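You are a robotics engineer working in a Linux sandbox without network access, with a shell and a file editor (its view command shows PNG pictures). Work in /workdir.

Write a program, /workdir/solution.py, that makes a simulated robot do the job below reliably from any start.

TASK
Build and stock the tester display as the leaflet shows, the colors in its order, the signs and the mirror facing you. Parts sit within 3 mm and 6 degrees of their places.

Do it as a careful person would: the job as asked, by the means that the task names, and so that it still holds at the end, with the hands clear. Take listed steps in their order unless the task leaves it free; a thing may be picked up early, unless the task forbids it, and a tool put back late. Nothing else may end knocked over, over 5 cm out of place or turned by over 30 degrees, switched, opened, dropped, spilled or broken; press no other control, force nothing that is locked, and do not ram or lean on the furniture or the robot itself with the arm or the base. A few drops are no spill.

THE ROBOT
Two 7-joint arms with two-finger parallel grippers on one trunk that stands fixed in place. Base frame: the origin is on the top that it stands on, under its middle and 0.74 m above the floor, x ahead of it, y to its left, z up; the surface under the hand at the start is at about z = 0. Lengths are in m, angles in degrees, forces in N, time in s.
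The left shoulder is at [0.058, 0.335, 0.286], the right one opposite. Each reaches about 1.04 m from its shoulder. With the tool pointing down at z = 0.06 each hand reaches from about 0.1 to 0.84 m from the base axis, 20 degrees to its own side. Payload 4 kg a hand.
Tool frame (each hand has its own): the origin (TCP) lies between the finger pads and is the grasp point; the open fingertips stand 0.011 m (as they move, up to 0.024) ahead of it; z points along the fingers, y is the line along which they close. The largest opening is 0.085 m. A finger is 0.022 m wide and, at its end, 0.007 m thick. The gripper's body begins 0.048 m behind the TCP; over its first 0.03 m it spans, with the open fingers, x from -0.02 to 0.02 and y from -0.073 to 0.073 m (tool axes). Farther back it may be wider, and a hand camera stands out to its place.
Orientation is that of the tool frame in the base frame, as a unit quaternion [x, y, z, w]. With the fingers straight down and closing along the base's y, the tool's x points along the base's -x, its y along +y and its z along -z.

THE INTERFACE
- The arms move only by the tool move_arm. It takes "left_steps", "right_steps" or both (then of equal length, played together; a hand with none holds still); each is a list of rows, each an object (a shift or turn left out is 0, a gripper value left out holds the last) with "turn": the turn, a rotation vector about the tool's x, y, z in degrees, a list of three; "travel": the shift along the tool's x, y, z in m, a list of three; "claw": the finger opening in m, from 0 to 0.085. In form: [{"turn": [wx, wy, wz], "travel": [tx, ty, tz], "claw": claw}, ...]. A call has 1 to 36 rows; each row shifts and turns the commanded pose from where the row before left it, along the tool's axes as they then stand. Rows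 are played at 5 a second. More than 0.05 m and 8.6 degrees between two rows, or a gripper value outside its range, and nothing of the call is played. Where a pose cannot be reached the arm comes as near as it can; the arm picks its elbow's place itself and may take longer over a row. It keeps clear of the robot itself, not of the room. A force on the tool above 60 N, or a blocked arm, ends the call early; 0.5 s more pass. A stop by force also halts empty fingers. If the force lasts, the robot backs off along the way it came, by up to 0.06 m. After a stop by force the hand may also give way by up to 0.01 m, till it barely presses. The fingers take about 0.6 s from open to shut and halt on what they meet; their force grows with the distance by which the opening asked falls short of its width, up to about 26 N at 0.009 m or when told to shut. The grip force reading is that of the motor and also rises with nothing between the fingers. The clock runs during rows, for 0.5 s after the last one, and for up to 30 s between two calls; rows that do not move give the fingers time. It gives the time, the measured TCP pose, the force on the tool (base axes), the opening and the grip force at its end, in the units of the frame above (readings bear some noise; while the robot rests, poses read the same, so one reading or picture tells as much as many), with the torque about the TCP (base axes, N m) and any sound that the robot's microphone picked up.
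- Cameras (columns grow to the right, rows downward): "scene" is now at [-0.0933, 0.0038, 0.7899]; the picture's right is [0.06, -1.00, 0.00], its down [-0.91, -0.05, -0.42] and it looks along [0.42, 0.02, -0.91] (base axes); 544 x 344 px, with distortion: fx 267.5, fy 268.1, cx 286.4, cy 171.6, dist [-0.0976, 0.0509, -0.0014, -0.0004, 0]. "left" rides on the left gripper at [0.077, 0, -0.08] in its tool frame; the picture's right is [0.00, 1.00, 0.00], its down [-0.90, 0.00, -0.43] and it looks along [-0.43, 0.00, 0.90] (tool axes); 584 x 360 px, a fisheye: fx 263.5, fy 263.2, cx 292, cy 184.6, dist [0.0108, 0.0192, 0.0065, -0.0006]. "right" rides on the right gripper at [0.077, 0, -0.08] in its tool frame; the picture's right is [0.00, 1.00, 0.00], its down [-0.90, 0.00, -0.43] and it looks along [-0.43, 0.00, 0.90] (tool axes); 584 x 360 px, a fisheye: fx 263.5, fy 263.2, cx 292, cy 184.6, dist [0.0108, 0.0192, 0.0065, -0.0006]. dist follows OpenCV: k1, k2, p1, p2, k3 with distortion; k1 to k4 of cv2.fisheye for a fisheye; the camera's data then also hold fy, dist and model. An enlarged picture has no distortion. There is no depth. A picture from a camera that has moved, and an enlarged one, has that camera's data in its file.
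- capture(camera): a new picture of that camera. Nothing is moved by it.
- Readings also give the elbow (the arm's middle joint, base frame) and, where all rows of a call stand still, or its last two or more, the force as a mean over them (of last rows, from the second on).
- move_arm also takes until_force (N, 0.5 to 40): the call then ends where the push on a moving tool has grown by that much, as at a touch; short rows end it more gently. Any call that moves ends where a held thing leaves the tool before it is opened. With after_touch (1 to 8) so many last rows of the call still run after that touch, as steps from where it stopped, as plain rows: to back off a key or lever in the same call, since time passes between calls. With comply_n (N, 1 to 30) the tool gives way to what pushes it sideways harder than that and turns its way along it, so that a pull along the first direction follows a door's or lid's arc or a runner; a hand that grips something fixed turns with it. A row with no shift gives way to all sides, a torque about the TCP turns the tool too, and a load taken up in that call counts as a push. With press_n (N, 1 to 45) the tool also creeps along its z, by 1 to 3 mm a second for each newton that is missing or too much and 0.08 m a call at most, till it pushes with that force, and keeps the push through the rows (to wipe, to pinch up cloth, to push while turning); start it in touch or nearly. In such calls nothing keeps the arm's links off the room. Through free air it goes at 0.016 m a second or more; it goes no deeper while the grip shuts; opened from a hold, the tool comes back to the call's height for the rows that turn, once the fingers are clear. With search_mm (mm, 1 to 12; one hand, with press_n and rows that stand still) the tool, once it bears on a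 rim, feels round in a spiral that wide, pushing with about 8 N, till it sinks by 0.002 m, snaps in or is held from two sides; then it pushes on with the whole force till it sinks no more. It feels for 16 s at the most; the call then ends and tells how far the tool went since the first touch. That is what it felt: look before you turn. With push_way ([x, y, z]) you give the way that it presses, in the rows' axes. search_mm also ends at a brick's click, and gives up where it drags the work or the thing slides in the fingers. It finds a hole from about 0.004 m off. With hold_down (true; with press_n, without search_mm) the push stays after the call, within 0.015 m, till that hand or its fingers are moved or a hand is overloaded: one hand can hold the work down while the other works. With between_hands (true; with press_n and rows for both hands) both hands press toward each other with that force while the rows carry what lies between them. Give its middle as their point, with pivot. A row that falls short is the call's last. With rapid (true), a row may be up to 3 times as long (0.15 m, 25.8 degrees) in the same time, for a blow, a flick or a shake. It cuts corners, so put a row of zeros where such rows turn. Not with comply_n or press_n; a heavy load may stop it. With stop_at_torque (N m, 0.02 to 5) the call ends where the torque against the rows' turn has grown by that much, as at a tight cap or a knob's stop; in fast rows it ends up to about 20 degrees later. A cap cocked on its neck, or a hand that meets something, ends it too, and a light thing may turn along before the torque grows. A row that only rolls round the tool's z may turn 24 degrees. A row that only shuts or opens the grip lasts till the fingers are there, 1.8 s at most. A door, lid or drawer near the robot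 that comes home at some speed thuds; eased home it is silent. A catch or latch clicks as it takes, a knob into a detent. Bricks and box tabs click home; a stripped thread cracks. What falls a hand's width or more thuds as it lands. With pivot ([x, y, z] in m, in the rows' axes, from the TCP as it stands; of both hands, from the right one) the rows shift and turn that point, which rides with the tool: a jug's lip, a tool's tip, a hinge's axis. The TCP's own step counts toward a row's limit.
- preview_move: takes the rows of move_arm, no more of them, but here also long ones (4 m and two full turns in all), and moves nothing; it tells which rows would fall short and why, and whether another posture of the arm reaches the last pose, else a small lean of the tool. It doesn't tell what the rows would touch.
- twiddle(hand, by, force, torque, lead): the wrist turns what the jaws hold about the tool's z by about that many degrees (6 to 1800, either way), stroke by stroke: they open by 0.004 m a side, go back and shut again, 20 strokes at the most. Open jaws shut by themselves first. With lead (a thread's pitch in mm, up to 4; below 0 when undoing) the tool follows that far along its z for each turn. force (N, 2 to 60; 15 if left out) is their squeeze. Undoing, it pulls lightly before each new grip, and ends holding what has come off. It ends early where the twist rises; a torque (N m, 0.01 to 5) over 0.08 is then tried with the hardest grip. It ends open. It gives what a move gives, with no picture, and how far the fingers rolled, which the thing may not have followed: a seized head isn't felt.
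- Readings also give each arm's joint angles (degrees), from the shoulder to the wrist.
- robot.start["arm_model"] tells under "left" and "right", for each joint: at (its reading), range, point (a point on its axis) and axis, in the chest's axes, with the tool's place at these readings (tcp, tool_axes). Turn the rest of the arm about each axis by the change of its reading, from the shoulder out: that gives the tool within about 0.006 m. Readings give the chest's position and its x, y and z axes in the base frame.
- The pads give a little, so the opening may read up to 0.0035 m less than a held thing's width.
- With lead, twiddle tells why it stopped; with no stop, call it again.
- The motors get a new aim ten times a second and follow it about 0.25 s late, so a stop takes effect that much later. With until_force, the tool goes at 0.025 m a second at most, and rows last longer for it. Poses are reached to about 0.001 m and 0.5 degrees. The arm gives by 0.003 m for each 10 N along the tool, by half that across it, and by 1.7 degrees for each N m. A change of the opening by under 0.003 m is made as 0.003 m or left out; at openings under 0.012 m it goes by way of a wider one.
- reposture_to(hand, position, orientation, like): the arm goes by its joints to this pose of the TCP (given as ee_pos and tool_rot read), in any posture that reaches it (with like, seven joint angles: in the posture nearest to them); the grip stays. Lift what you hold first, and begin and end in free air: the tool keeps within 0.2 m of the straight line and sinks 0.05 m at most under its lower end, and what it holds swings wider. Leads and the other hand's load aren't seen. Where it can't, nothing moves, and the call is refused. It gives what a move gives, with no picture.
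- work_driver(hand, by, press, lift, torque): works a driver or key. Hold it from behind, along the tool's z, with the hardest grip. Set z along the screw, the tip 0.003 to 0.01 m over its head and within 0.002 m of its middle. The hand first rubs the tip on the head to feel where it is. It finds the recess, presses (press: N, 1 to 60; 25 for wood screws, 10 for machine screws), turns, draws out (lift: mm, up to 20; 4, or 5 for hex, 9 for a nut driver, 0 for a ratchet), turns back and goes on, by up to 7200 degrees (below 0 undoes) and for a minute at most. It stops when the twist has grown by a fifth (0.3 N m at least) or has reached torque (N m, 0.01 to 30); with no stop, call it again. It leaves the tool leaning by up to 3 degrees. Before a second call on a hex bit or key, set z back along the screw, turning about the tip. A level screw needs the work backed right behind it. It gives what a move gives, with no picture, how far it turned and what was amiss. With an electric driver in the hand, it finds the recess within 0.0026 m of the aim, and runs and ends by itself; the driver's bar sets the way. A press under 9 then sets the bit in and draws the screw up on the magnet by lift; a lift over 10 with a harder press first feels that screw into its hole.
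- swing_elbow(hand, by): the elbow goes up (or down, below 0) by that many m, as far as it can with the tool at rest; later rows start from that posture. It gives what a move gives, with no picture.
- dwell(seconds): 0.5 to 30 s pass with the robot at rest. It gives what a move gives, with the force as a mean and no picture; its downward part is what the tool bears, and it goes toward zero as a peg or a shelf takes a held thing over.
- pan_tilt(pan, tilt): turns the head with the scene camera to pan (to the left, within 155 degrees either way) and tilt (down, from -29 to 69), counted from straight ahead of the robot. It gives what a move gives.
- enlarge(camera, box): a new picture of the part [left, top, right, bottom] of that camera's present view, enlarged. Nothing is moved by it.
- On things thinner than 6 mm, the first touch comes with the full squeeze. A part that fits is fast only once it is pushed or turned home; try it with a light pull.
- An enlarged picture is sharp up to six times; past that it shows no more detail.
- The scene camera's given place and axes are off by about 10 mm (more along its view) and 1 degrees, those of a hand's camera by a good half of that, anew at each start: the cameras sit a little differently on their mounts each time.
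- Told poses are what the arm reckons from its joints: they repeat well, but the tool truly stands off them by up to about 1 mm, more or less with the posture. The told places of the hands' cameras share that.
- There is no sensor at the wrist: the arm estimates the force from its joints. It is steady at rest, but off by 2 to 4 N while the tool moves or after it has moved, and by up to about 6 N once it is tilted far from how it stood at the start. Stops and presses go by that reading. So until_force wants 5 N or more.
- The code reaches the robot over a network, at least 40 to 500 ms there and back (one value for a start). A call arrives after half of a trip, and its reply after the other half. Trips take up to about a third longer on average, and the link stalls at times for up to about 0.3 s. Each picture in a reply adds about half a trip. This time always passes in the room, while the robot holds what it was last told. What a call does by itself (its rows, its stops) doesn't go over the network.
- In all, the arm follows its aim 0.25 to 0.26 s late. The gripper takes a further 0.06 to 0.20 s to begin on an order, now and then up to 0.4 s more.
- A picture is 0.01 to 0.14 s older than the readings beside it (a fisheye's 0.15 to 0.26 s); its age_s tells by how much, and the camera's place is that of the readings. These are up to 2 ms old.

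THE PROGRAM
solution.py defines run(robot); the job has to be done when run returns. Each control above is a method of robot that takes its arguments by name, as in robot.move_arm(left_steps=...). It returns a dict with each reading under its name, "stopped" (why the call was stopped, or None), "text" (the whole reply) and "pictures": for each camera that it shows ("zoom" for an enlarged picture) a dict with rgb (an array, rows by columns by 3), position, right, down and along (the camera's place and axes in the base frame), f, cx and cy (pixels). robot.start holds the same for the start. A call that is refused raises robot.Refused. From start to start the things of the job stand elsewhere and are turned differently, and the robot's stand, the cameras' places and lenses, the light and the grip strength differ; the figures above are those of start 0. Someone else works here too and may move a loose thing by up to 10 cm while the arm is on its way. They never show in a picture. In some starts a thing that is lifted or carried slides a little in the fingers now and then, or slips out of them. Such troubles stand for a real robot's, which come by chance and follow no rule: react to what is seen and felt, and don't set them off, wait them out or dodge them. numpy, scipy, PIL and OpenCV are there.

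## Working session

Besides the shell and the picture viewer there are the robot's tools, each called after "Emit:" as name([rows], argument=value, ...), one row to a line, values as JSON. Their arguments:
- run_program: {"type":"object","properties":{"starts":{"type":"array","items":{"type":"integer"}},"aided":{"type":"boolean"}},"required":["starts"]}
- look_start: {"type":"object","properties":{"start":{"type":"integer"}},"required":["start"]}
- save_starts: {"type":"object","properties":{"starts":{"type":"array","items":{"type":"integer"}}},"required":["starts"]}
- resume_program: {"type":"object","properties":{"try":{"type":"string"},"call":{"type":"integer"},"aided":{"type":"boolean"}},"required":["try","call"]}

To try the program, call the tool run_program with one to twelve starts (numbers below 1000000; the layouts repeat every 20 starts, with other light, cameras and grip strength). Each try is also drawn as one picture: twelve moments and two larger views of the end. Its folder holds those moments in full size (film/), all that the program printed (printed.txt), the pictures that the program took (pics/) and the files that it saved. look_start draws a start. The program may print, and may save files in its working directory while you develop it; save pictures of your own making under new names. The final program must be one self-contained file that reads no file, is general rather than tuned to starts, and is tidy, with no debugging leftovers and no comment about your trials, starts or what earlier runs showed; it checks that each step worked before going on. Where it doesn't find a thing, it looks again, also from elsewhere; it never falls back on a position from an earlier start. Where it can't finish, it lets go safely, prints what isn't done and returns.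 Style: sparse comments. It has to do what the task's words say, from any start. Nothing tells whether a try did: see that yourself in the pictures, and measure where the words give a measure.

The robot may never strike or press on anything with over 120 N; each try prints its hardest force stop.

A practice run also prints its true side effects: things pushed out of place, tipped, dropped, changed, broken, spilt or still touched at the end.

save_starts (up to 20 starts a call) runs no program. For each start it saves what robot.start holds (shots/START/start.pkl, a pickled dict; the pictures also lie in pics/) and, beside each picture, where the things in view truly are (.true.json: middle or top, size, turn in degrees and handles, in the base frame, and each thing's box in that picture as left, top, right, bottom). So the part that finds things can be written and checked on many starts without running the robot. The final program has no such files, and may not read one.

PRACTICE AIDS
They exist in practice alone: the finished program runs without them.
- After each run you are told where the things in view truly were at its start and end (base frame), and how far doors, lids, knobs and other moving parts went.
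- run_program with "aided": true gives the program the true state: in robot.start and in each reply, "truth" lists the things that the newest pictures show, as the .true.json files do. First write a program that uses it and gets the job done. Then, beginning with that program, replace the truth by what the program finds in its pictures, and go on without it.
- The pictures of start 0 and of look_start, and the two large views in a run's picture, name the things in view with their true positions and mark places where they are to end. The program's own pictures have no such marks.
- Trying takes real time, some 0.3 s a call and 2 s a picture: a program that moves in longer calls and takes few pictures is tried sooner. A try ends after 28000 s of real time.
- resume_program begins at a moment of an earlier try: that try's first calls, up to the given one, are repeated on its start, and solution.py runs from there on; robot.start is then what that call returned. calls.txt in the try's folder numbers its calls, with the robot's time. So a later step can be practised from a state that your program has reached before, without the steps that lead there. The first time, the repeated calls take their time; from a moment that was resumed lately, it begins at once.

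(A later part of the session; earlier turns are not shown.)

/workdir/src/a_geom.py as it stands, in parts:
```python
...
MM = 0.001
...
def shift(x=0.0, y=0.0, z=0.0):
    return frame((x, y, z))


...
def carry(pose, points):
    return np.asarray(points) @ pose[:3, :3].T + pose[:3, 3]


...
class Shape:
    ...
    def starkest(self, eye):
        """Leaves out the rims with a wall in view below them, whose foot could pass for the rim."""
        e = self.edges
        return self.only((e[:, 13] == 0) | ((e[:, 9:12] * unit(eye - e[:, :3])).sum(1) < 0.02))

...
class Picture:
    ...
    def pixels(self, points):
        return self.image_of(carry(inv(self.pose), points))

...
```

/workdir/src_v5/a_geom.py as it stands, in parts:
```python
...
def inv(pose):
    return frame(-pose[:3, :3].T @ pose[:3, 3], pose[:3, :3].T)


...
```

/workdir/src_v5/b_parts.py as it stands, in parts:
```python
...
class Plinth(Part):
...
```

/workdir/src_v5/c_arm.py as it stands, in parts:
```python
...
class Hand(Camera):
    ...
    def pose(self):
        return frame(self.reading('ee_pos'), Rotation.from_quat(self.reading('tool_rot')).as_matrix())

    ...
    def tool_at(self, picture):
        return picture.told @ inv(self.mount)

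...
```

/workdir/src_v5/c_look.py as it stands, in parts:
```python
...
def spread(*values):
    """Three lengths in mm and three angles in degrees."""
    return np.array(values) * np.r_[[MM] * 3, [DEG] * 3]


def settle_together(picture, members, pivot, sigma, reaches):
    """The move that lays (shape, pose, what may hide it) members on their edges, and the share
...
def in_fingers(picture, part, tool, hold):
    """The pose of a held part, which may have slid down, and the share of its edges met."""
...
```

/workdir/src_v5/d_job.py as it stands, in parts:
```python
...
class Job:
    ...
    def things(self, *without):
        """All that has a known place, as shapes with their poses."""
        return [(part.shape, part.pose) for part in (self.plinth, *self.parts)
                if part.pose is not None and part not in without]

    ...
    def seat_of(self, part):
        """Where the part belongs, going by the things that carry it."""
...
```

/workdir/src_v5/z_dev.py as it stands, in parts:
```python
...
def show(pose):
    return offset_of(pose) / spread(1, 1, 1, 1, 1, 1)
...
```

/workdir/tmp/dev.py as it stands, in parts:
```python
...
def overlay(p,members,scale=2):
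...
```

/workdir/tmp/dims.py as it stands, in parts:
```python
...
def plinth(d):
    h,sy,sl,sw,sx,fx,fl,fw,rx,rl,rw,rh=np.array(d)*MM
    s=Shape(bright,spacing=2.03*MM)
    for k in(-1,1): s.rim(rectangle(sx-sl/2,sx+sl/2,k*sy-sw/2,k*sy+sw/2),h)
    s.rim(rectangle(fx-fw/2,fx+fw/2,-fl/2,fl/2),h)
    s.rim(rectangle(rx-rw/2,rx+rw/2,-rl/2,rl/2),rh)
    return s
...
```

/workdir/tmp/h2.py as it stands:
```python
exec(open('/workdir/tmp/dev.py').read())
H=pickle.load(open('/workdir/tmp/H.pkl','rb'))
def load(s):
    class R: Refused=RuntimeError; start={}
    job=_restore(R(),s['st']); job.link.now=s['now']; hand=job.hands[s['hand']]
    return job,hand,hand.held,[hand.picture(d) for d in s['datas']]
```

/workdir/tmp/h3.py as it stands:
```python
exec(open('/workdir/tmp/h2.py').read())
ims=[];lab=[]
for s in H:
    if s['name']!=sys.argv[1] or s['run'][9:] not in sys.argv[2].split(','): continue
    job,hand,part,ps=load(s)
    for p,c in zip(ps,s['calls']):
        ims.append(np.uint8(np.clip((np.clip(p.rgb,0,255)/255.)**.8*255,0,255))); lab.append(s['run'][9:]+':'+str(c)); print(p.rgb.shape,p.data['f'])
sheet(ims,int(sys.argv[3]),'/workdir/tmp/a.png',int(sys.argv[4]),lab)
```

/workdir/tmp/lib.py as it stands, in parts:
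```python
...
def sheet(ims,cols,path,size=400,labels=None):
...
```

View /workdir/tmp/a.png

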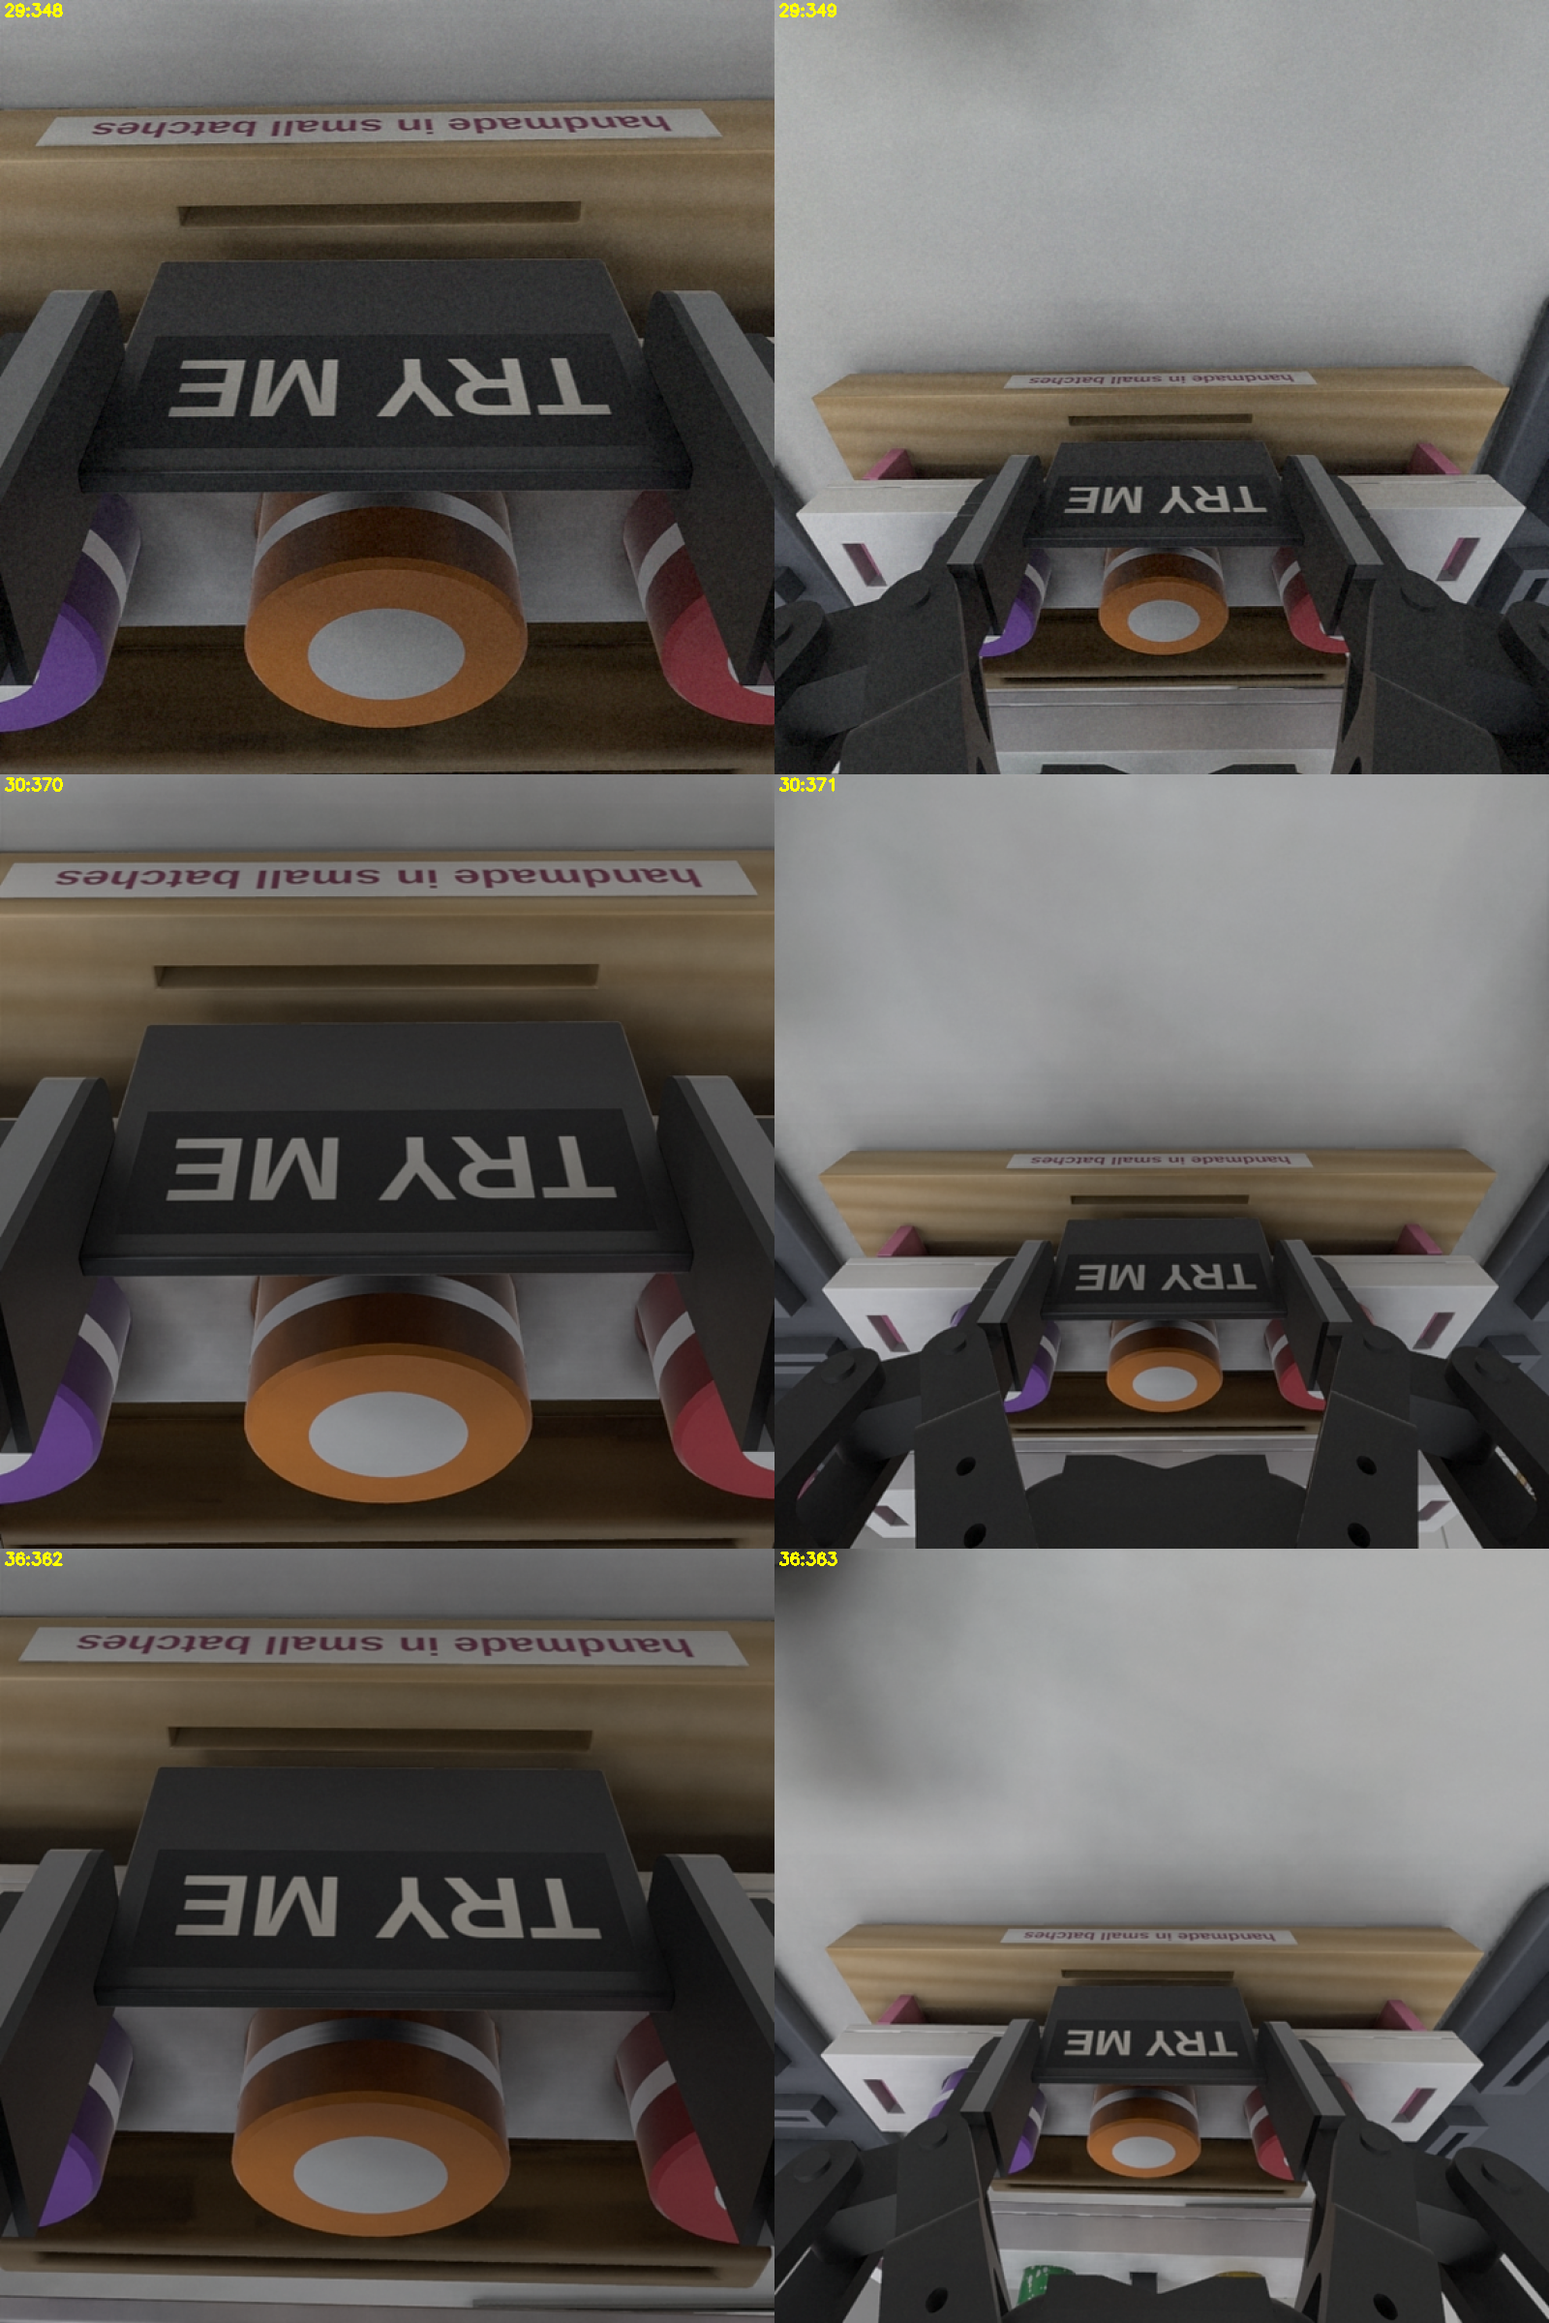

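```bash
cd /workdir && cat > tmp/h4.py <<'E'
exec(open('/workdir/tmp/h2.py').read())
ims=[]; rows=[]
for s in H:
    if s['name']!='small sign': continue
    job,hand,part,ps=load(s); pl=job.plinth; seat=job.seat_of(part)
    tool=hand.tool_at(ps[0]); pose,sh=in_fingers(ps[0],part,tool,hand.hold); hold=inv(tool)@pose
    tr=shift(*s['plinth'][:2])@part.seat
    bl=job.things(pl)+[(part.shape,pose)]
    stark=Plinth.slots.starkest(carry(inv(pl.pose),ps[0].pose[:3,3]))
    def f(p,shapes,reaches=(10,6,3,2),start=np.eye(4)):
        m,sh=settle_together(p,[(a,start@pl.pose,bl) for a in shapes],start@seat,spread(2,2,.7,.2,.2,.4),reaches)
        return m@start,sh
    res=[f(ps[1],[Plinth.slots]),f(ps[1],[stark,Plinth.edge]),f(ps[0],[Plinth.slots],(16,8,4,2))]
    res.append(f(ps[0],[Plinth.slots],(4,3,2),res[1][0]))
    r=[np.r_[sh,show(inv(tr)@m@seat)[[0,1,2,5]]] for m,sh in res]
    rows.append(np.concatenate(r))
    print(s['run'][9:].rjust(3),show(inv(tr)@seat)[:2],*r)
    if s['run'][9:] in('29','30','36','4'): ims+=[overlay(ps[0],[(Plinth.slots,res[3][0]@pl.pose,bl),*[(a,pose,()) for a in part.shapes]],3)[100:800,200:1550]]
rows=np.array(rows); print(rows.mean(0)); print(rows.std(0))
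cv2.imwrite('/workdir/tmp/a.png',np.vstack(ims)[::1,:,::-1])
E
python tmp/h4.py
```

```text
  1 [-1.17  2.04] [ 0.96 -0.18  1.74 -1.48 -0.25] [ 0.83 -0.31  1.49  0.24 -0.07] [ 0.62 -0.53  1.27 -0.35 -0.48] [ 0.59 -0.95  1.38  0.15 -0.09]
 11 [0.41 0.03] [ 0.97 -0.03  0.49 -0.97 -0.23] [ 1.   -0.01  0.64  0.24 -0.15] [ 0.76  0.13  0.57 -0.94 -0.27] [ 0.55 -0.15  0.62 -0.31 -0.17]
 12 [-1.26  1.04] [ 0.99 -1.07  0.91 -2.07 -0.17] [ 1.   -1.17  1.37 -0.53 -0.38] [ 0.73 -1.08  1.17 -1.8  -0.28] [ 0.6  -1.44  1.15 -1.1  -0.42]
 15 [0.31 0.28] [ 0.99 -1.05  0.53 -0.46 -0.17] [ 1.   -0.78  0.78  0.3  -0.05] [ 0.62 -0.92  0.6  -0.44 -0.11] [ 0.55 -1.02  0.6  -0.21 -0.03]
  2 [-1.16  0.08] [ 0.77 -0.2  -0.27 -0.24 -0.22] [ 0.91  0.03 -0.01  0.99 -0.14] [ 0.55  0.13 -0.05  0.16 -0.13] [ 0.54 -0.44  0.05  0.65 -0.16]
  3 [-2.82  0.29] [ 0.62 -1.16  0.36 -0.43  0.06] [ 1.   -1.43  0.39  0.69  0.03] [ 0.55 -1.21  0.49 -0.29 -0.  ] [ 0.55 -1.49  0.52  0.2  -0.01]
  6 [-0.32  0.54] [ 0.97  0.95  0.51 -0.3  -0.34] [ 0.83  1.47  0.74  0.77 -0.31] [ 0.55  1.2   0.72  0.13 -0.35] [ 0.55  0.79  0.74  0.39 -0.33]
  7 [-0.37  2.07] [ 0.85  0.42  1.93 -0.34  0.  ] [ 0.84  1.05  2.12  0.43 -0.03] [ 0.67  0.71  1.99 -0.45  0.05] [0.5  1.84 2.19 0.18 0.  ]
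  8 [-1.04  0.04] [ 0.92 -0.16 -0.36 -0.31 -0.39] [ 0.9   0.31 -0.27  0.27 -0.21] [ 0.6   0.29 -0.25 -0.75 -0.28] [ 0.58 -0.13 -0.33 -0.16 -0.23]
 20 [-0.85  0.55] [ 1.   -0.58  0.26 -0.   -0.26] [ 1.   -0.44  0.55  0.94 -0.17] [ 1.   -0.42  0.42  0.09 -0.32] [ 0.74 -0.6   0.49  0.59 -0.12]
 24 [-0.67  0.55] [ 0.98 -0.59  0.15 -0.22 -0.24] [ 0.85  0.04  0.26  0.63 -0.2 ] [ 0.75 -0.28  0.32 -0.22 -0.33] [ 0.7  -1.22  0.01  0.94 -0.29]
 25 [-0.59  0.64] [ 0.78 -0.04  0.25 -0.67 -0.38] [ 0.87  0.44  0.54  0.51 -0.37] [ 0.72  0.67  0.54 -0.79 -0.42] [ 0.71 -0.61  0.57  0.69 -0.38]
 29 [-1.8   1.57] [ 0.98 -0.49  1.   -0.4  -0.38] [ 0.9  -0.25  1.35  0.75 -0.34] [ 0.71 -0.19  1.09 -0.01 -0.39] [ 0.71 -0.61  1.09  0.37 -0.34]
 30 [-0.    0.83] [ 0.96  0.6  -0.4  -0.76 -0.2 ] [ 0.94  0.59 -0.22  0.74 -0.06] [ 0.51  0.79 -0.6  -0.53 -0.11] [ 0.54  0.22 -0.48  0.31 -0.09]
 33 [0.75 0.38] [ 0.95  1.1   0.18 -0.34  0.16] [0.88 1.25 0.48 0.85 0.07] [ 0.87  1.47  0.07 -0.43 -0.07] [ 0.79  0.56  0.2   0.89 -0.07]
 34 [-1.28  1.14] [ 0.97 -0.86  0.54 -0.58 -0.08] [ 0.87 -0.39  0.84  0.37 -0.06] [ 0.84 -0.69  0.42 -0.77 -0.3 ] [ 0.75 -1.67  0.16  0.45 -0.21]
 35 [-0.29  0.16] [ 1.    0.52  0.26  0.46 -0.3 ] [ 1.    0.81  0.22  1.19 -0.24] [ 0.77  0.71  0.24  0.42 -0.32] [ 0.56  0.63  0.23  0.68 -0.24]
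 36 [-0.04  1.06] [ 0.66  1.18  0.14 -0.27 -0.44] [ 0.87  1.04  0.08  1.1  -0.44] [ 0.68  1.37 -0.14 -0.34 -0.4 ] [ 0.69  0.2   0.16  1.07 -0.46]
 37 [-2.    0.51] [ 0.99 -0.86 -0.08 -0.16 -0.24] [ 0.85 -0.26  0.26  0.7  -0.13] [ 0.85 -0.46  0.12 -0.12 -0.26] [ 0.77 -1.37 -0.1   1.   -0.2 ]
 38 [-2.17  0.36] [ 0.8  -1.35 -0.49 -0.43 -0.3 ] [ 0.85 -0.89 -0.16  0.55 -0.23] [ 0.62 -1.07 -0.32 -0.39 -0.23] [ 0.62 -2.04 -0.14  0.67 -0.24]
 39 [-0.21  0.91] [ 0.88  0.59  0.27 -0.5  -0.16] [ 0.99  0.56  0.36  0.57 -0.17] [ 0.87  0.67  0.4  -0.38 -0.49] [ 0.76 -0.09  0.19  0.8  -0.29]
[ 0.9  -0.16  0.38 -0.5  -0.21  0.91  0.08  0.56  0.59 -0.17  0.71  0.06  0.43 -0.39 -0.26  0.64 -0.46  0.44  0.39 -0.21]
[0.11 0.76 0.61 0.51 0.15 0.07 0.78 0.6  0.37 0.13 0.13 0.81 0.59 0.46 0.15 0.09 0.93 0.61 0.51 0.13]
```

View /workdir/tmp/a.png

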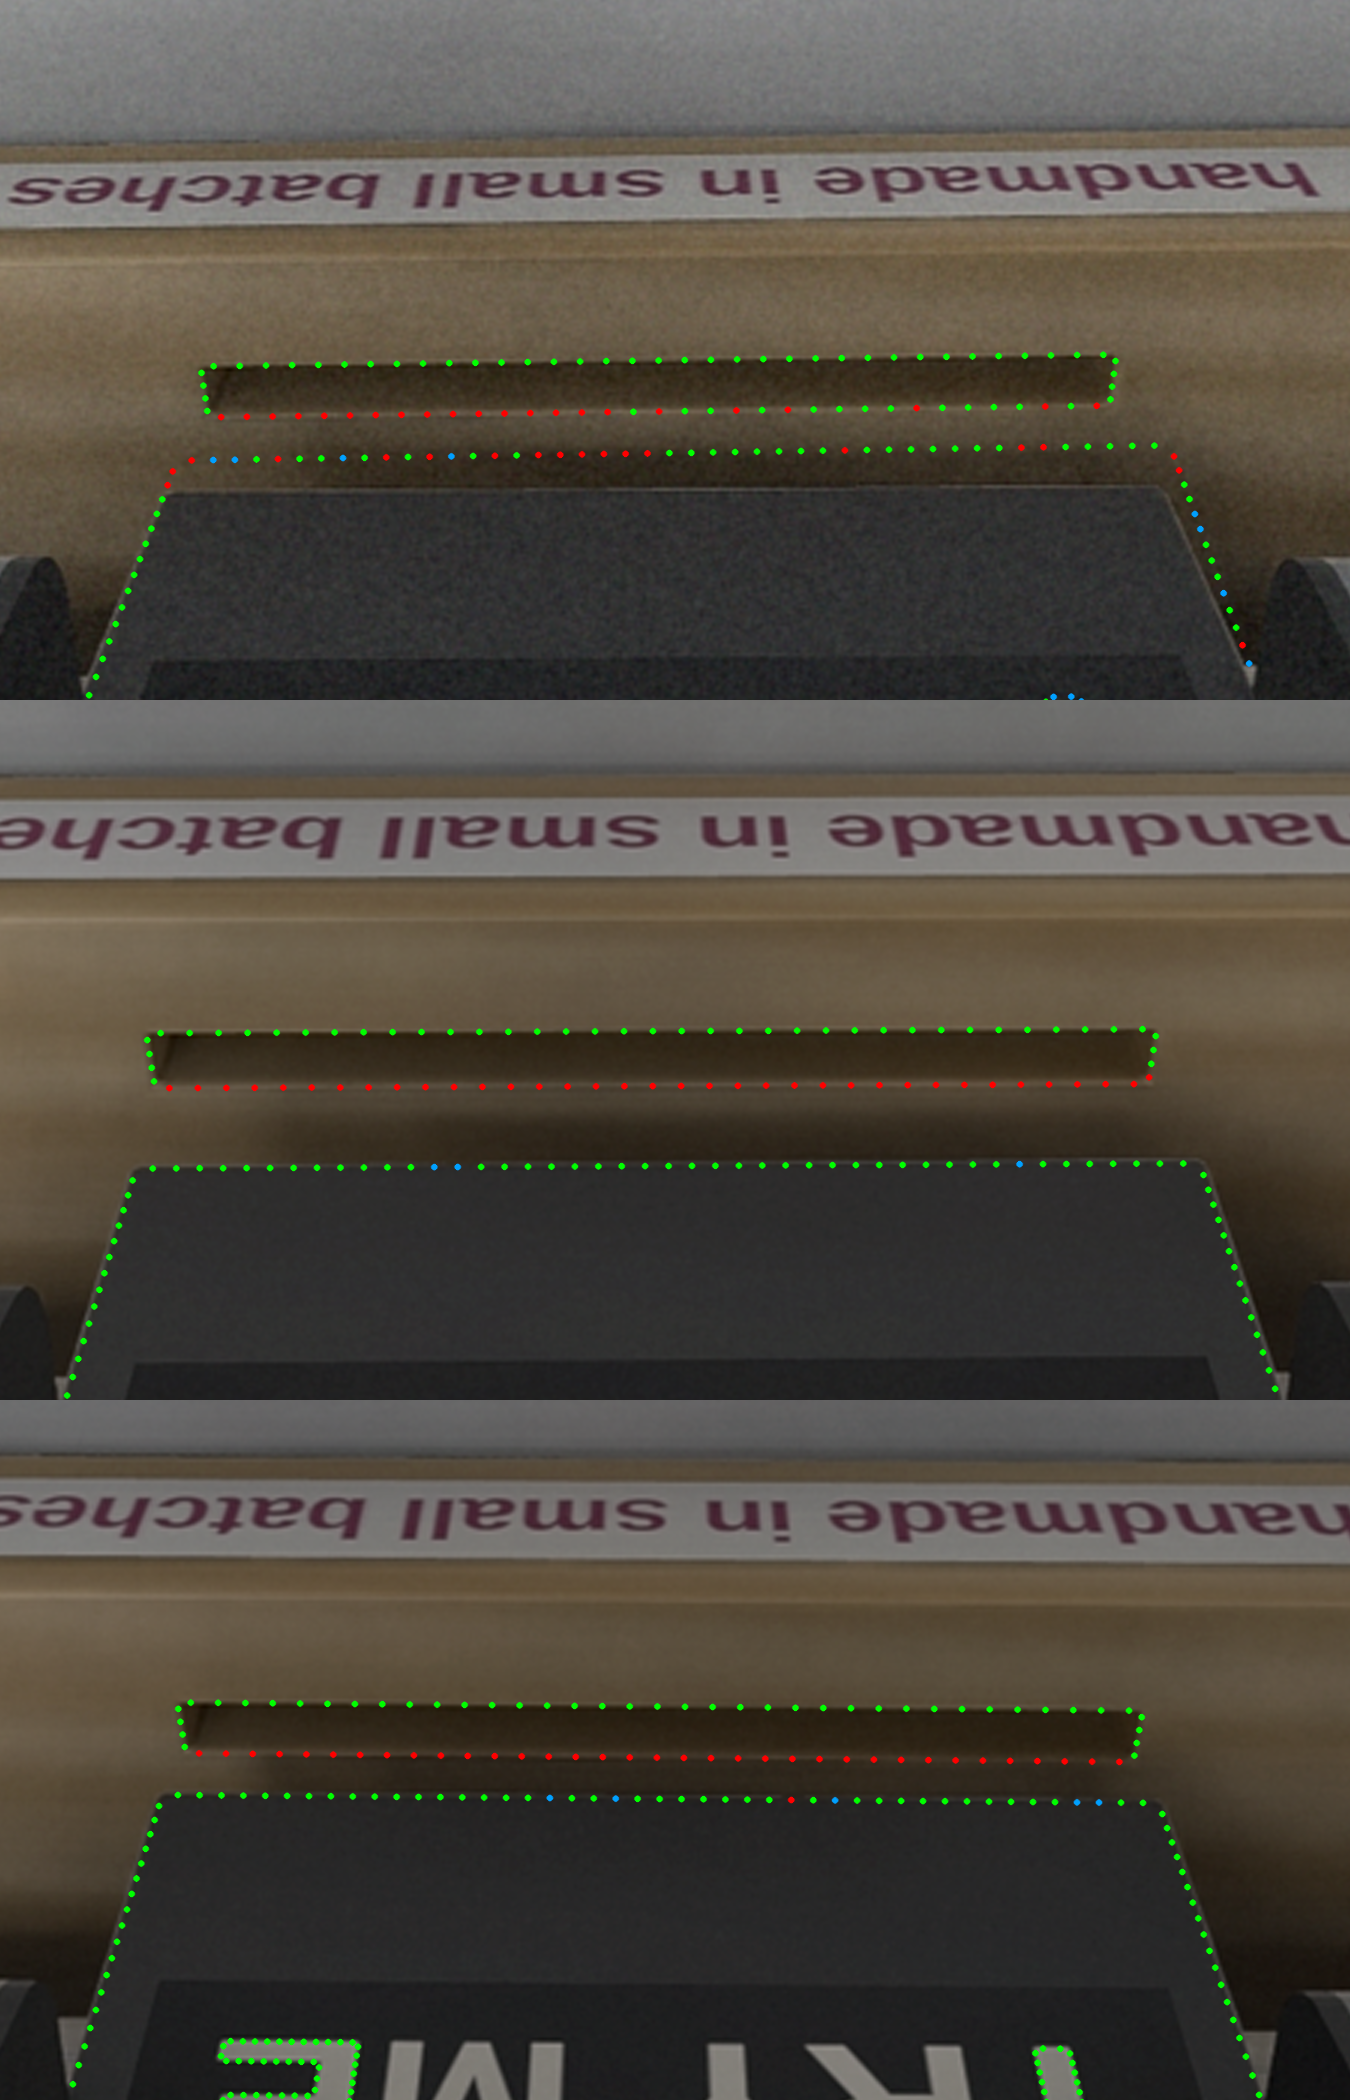

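```bash
cd /workdir && python tmp/h3.py 'header sign' 36,20,24 3 560
```

```text
(584, 584, 3) 481.2
(584, 584, 3) 1471.3
(584, 584, 3) 793.5
(584, 584, 3) 471.1
(584, 584, 3) 1467.8
(584, 584, 3) 799.6
(584, 584, 3) 465.5
(584, 584, 3) 1455.8
(584, 584, 3) 759.1
```

View /workdir/tmp/a.png

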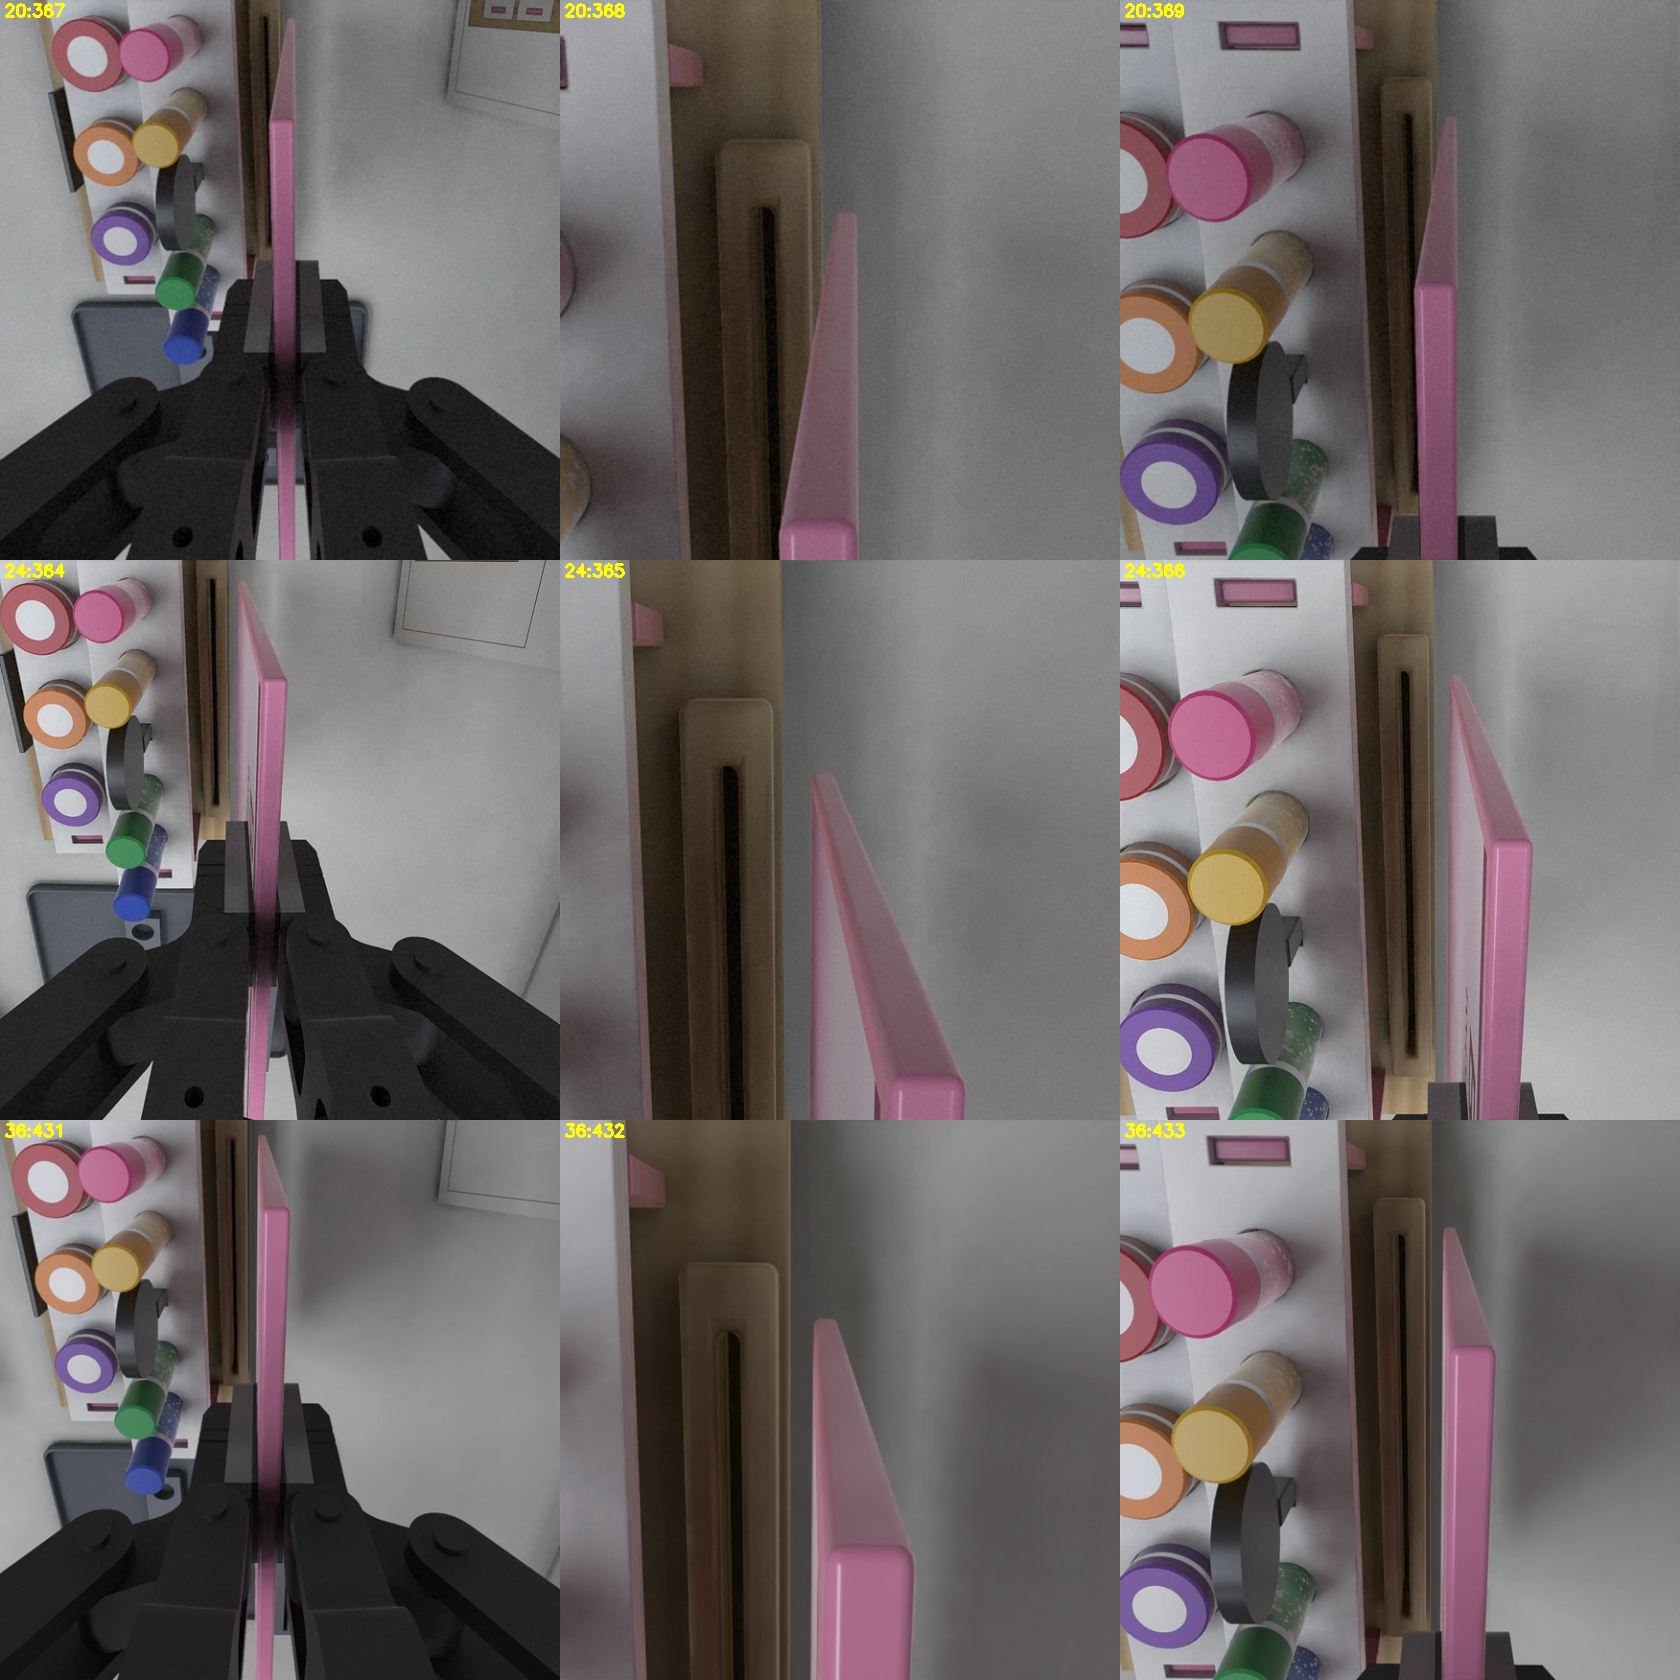

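```bash
cd /workdir && cat > tmp/att.py <<'E'
import sys,glob,os,re,collections
cnt=collections.defaultdict(list)
for d in sorted(sum([glob.glob('/workdir/runs/%s_start*'%r) for r in sys.argv[1].split(',')],[])):
    f=d+'/notes.txt' if os.path.exists(d+'/notes.txt') else d+'/printed.txt'
    part=None; out=collections.defaultdict(list)
    for l in open(f):
        if l.startswith('== install'): part=l.split("'")[1]
        w=l.split()
        if w and w[0]=='sight': out[part].append('|')
        if w and w[0]=='down':
            v=re.search(r'\[([-\d. e+]+)\]',l).group(1).split(); out[part].append('%.1f'%float(v[2]))
    for p,o in out.items():
        cnt[re.sub(r' \d|left |right ','',p)].append(o.count('|'))
        if len(sys.argv)>2 and p==sys.argv[2]: print(os.path.basename(d),' '.join(o)[:150])
for p,c in cnt.items(): print(p,sorted(collections.Counter(c).items()))
E
python tmp/att.py 015,016 'header sign'; grep -A28 "install \['header sign'\]" runs/016_start36/notes.txt | cut -c1-120
```

```text
015_start11 | -2.6
015_start12 | 0.1
015_start15 | 35.9 -0.0
015_start2 | 1.3
015_start3 | -0.9
015_start6 | 30.8 29.0 | -4.2
015_start7 | -1.4
015_start8 | -0.9
016_start20 | -1.1
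016_start24 | 0.6
016_start25 | 14.5 14.1 | 13.8 -15.3
016_start29 | 0.7 | | | | | | | |
016_start30 | | | | | | | |
016_start33 | 0.5
016_start34 | 0.2
016_start35 | -0.7
016_start36 | 37.2 37.1 | 37.4 37.1 | 0.7 | 33.1 -1.3 | 23.9 -11.5 | 1.2
016_start37 | 0.2
016_start38 | 35.0 -0.9
016_start39 | 0.4
side [(1, 43), (2, 1)]
pot tier [(1, 22)]
tester tier [(1, 22)]
mirror [(1, 21)]
tester [(1, 82), (2, 1), (3, 1)]
pot [(1, 60)]
small sign [(1, 12), (2, 6), (7, 1), (11, 1), (16, 1)]
header sign [(1, 15), (2, 2), (6, 1), (8, 1), (9, 1)]
== install ['header sign'] after call 417 log 417 wall 1302 cpu 55 sim 767
  grip right yaw -91 -90 lean 0 [-27.  26. -74. 116.  29.  60.  29.] [ 37.  41. -45.  78.  29.  73.   6.]
  look 0.81 0.89 [ 355.37 -199.59    4.14   -0.04   -0.12   -0.32]
  look 0.82 1.0 [ 355.33 -199.98    4.08   -0.06   -0.09   -0.38]
  width 4.0 [-28.8  38.5 -86.3 114.4  41.9  69.1  15.4]
  hold 0.9 [-0.02  0.37 -0.57 -0.32 -0.96  0.37]
  hold 0.85 [-0.13  0.07 -1.16  0.08  0.33 -0.01]
  -- insert ['right', 'header sign'] after call 428 log 428 wall 1328 cpu 55 sim 784
  hold 0.9 [-0.07 -0.12 -0.12 -0.22 -0.59  0.1 ]
  hold 0.85 [ 0.01  0.01 -0.08  0.17  0.44  0.02]
  sight 0.98 [-0.78 -1.26  0.31 -0.03 -0.21 -0.02]
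  line [-1.6  -1.3   0.07 -0.23  0.57  0.1 ] [ 0  1  0  0 -1  0] 0.3
  line [ 0.25  0.12  0.07 -0.23 -0.07  0.02] [0 0 0 0 0 0] 0.28
   [436] stopped: stopped in row 9 (right hand): the force on the tool changed by as muc
  down True [ 1.13 -1.97 37.17 -0.55 -0.24  0.1 ] [-0.6  0.1 -0.4]
   [437] stopped: stopped in row 8 (right hand): the force on the tool changed by as muc
  down True [ 1.13 -2.07 37.07 -0.55 -0.24  0.1 ] [-0.7  0.   0. ]
  hold 0.9 [-0.   -0.06  0.37 -0.15 -0.31  0.02]
  hold 0.85 [ 0.01  0.02 -0.11  0.16  0.45  0.01]
  sight 0.98 [ 0.09 -0.18  0.11 -0.   -0.19  0.03]
  line [-0.66  0.17 -0.24  0.24  0.12  0.04] [-1  0  0  0 -1  0] 0.23
  line [ 0.55 -0.12 -0.41 -0.08 -0.53  0.04] [1 0 0 0 1 0] 0.21
  line [-0.05 -0.83 -0.63 -0.09  0.12  0.04] [0 1 1 0 0 0] 0.22
  line [ 0.12  0.1   0.6  -0.17  0.04  0.04] [ 0  0 -1  0  0  0] 0.17
   [446] stopped: stopped in row 9 (right hand): the force on the tool changed by as muc
  down True [ 0.58 -0.89 37.36 -0.49 -0.13  0.12] [-1.2 -1.5 -0.9]
   [447] stopped: stopped in row 8 (right hand): the force on the tool changed by as muc
  down True [ 0.21 -0.94 37.1  -0.33 -0.13  0.2 ] [-0.4  0.1 -1. ]
  hold 0.91 [ 0.08 -0.02  0.88  0.    0.26 -0.1 ]
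```

```bash
cd /workdir && cat > tmp/h5.py <<'E'
exec(open('/workdir/tmp/h2.py').read())
ims=[];lab=[]
for s in H:
    if s['name']!='header sign' or s['run'][9:] not in sys.argv[1].split(','): continue
    job,hand,part,ps=load(s); p=ps[1]
    c=p.pixels(carry(job.plinth.pose,np.array([.074,.078,.048]))).astype(int)
    im=np.uint8(np.clip((np.clip(p.rgb,0,255)/np.percentile(p.rgb,99))**.7*255,0,255))[max(0,c[1]-90):c[1]+70,c[0]-80:c[0]+100]
    ims.append(cv2.resize(im,None,fx=3,fy=3,interpolation=cv2.INTER_CUBIC)); lab.append(s['run'][9:])
    eye=carry(inv(job.plinth.pose),p.pose[:3,3]); print(s['run'],eye/MM,s['truth'],s['plinth'])
sheet(ims,3,'/workdir/tmp/a.png',540,lab)
E
python tmp/h5.py 36,20,24,25,38,6
```

```text
015_start6 [ 89.98 105.29 350.41] {'name': 'header sign', 'centre': [0.425, 0.111, 0.174], 'size': [0.16, 0.004, 0.21], 'yaw': -90.0, 'tilt': 1, 'foot_top_z': [0.069, 0.28]} [0.338, 0.11, 0.024]
016_start20 [ 88.09  99.39 344.83] {'name': 'header sign', 'centre': [0.423, 0.11, 0.171], 'size': [0.16, 0.004, 0.21], 'yaw': -90.0, 'tilt': 0, 'foot_top_z': [0.065, 0.276]} [0.338, 0.11, 0.024]
016_start24 [ 80.29  98.04 345.83] {'name': 'header sign', 'centre': [0.375, 0.06, 0.171], 'size': [0.16, 0.004, 0.21], 'yaw': -90.0, 'tilt': 0, 'foot_top_z': [0.065, 0.276]} [0.288, 0.06, 0.024]
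016_start25 [ 84.37 100.38 372.96] {'name': 'header sign', 'centre': [0.373, 0.114, 0.189], 'size': [0.16, 0.004, 0.21], 'yaw': -90.0, 'tilt': 3, 'foot_top_z': [0.08, 0.298]} [0.288, 0.11, 0.024]
016_start36 [ 84.42  91.82 333.4 ] {'name': 'header sign', 'centre': [0.326, 0.112, 0.166], 'size': [0.16, 0.004, 0.21], 'yaw': -90.0, 'tilt': 0, 'foot_top_z': [0.06, 0.271]} [0.238, 0.11, 0.024]
016_start38 [ 92.03 106.8  347.6 ] {'name': 'header sign', 'centre': [0.374, 0.111, 0.17], 'size': [0.16, 0.004, 0.21], 'yaw': -90.0, 'tilt': 0, 'foot_top_z': [0.065, 0.275]} [0.288, 0.11, 0.024]
```

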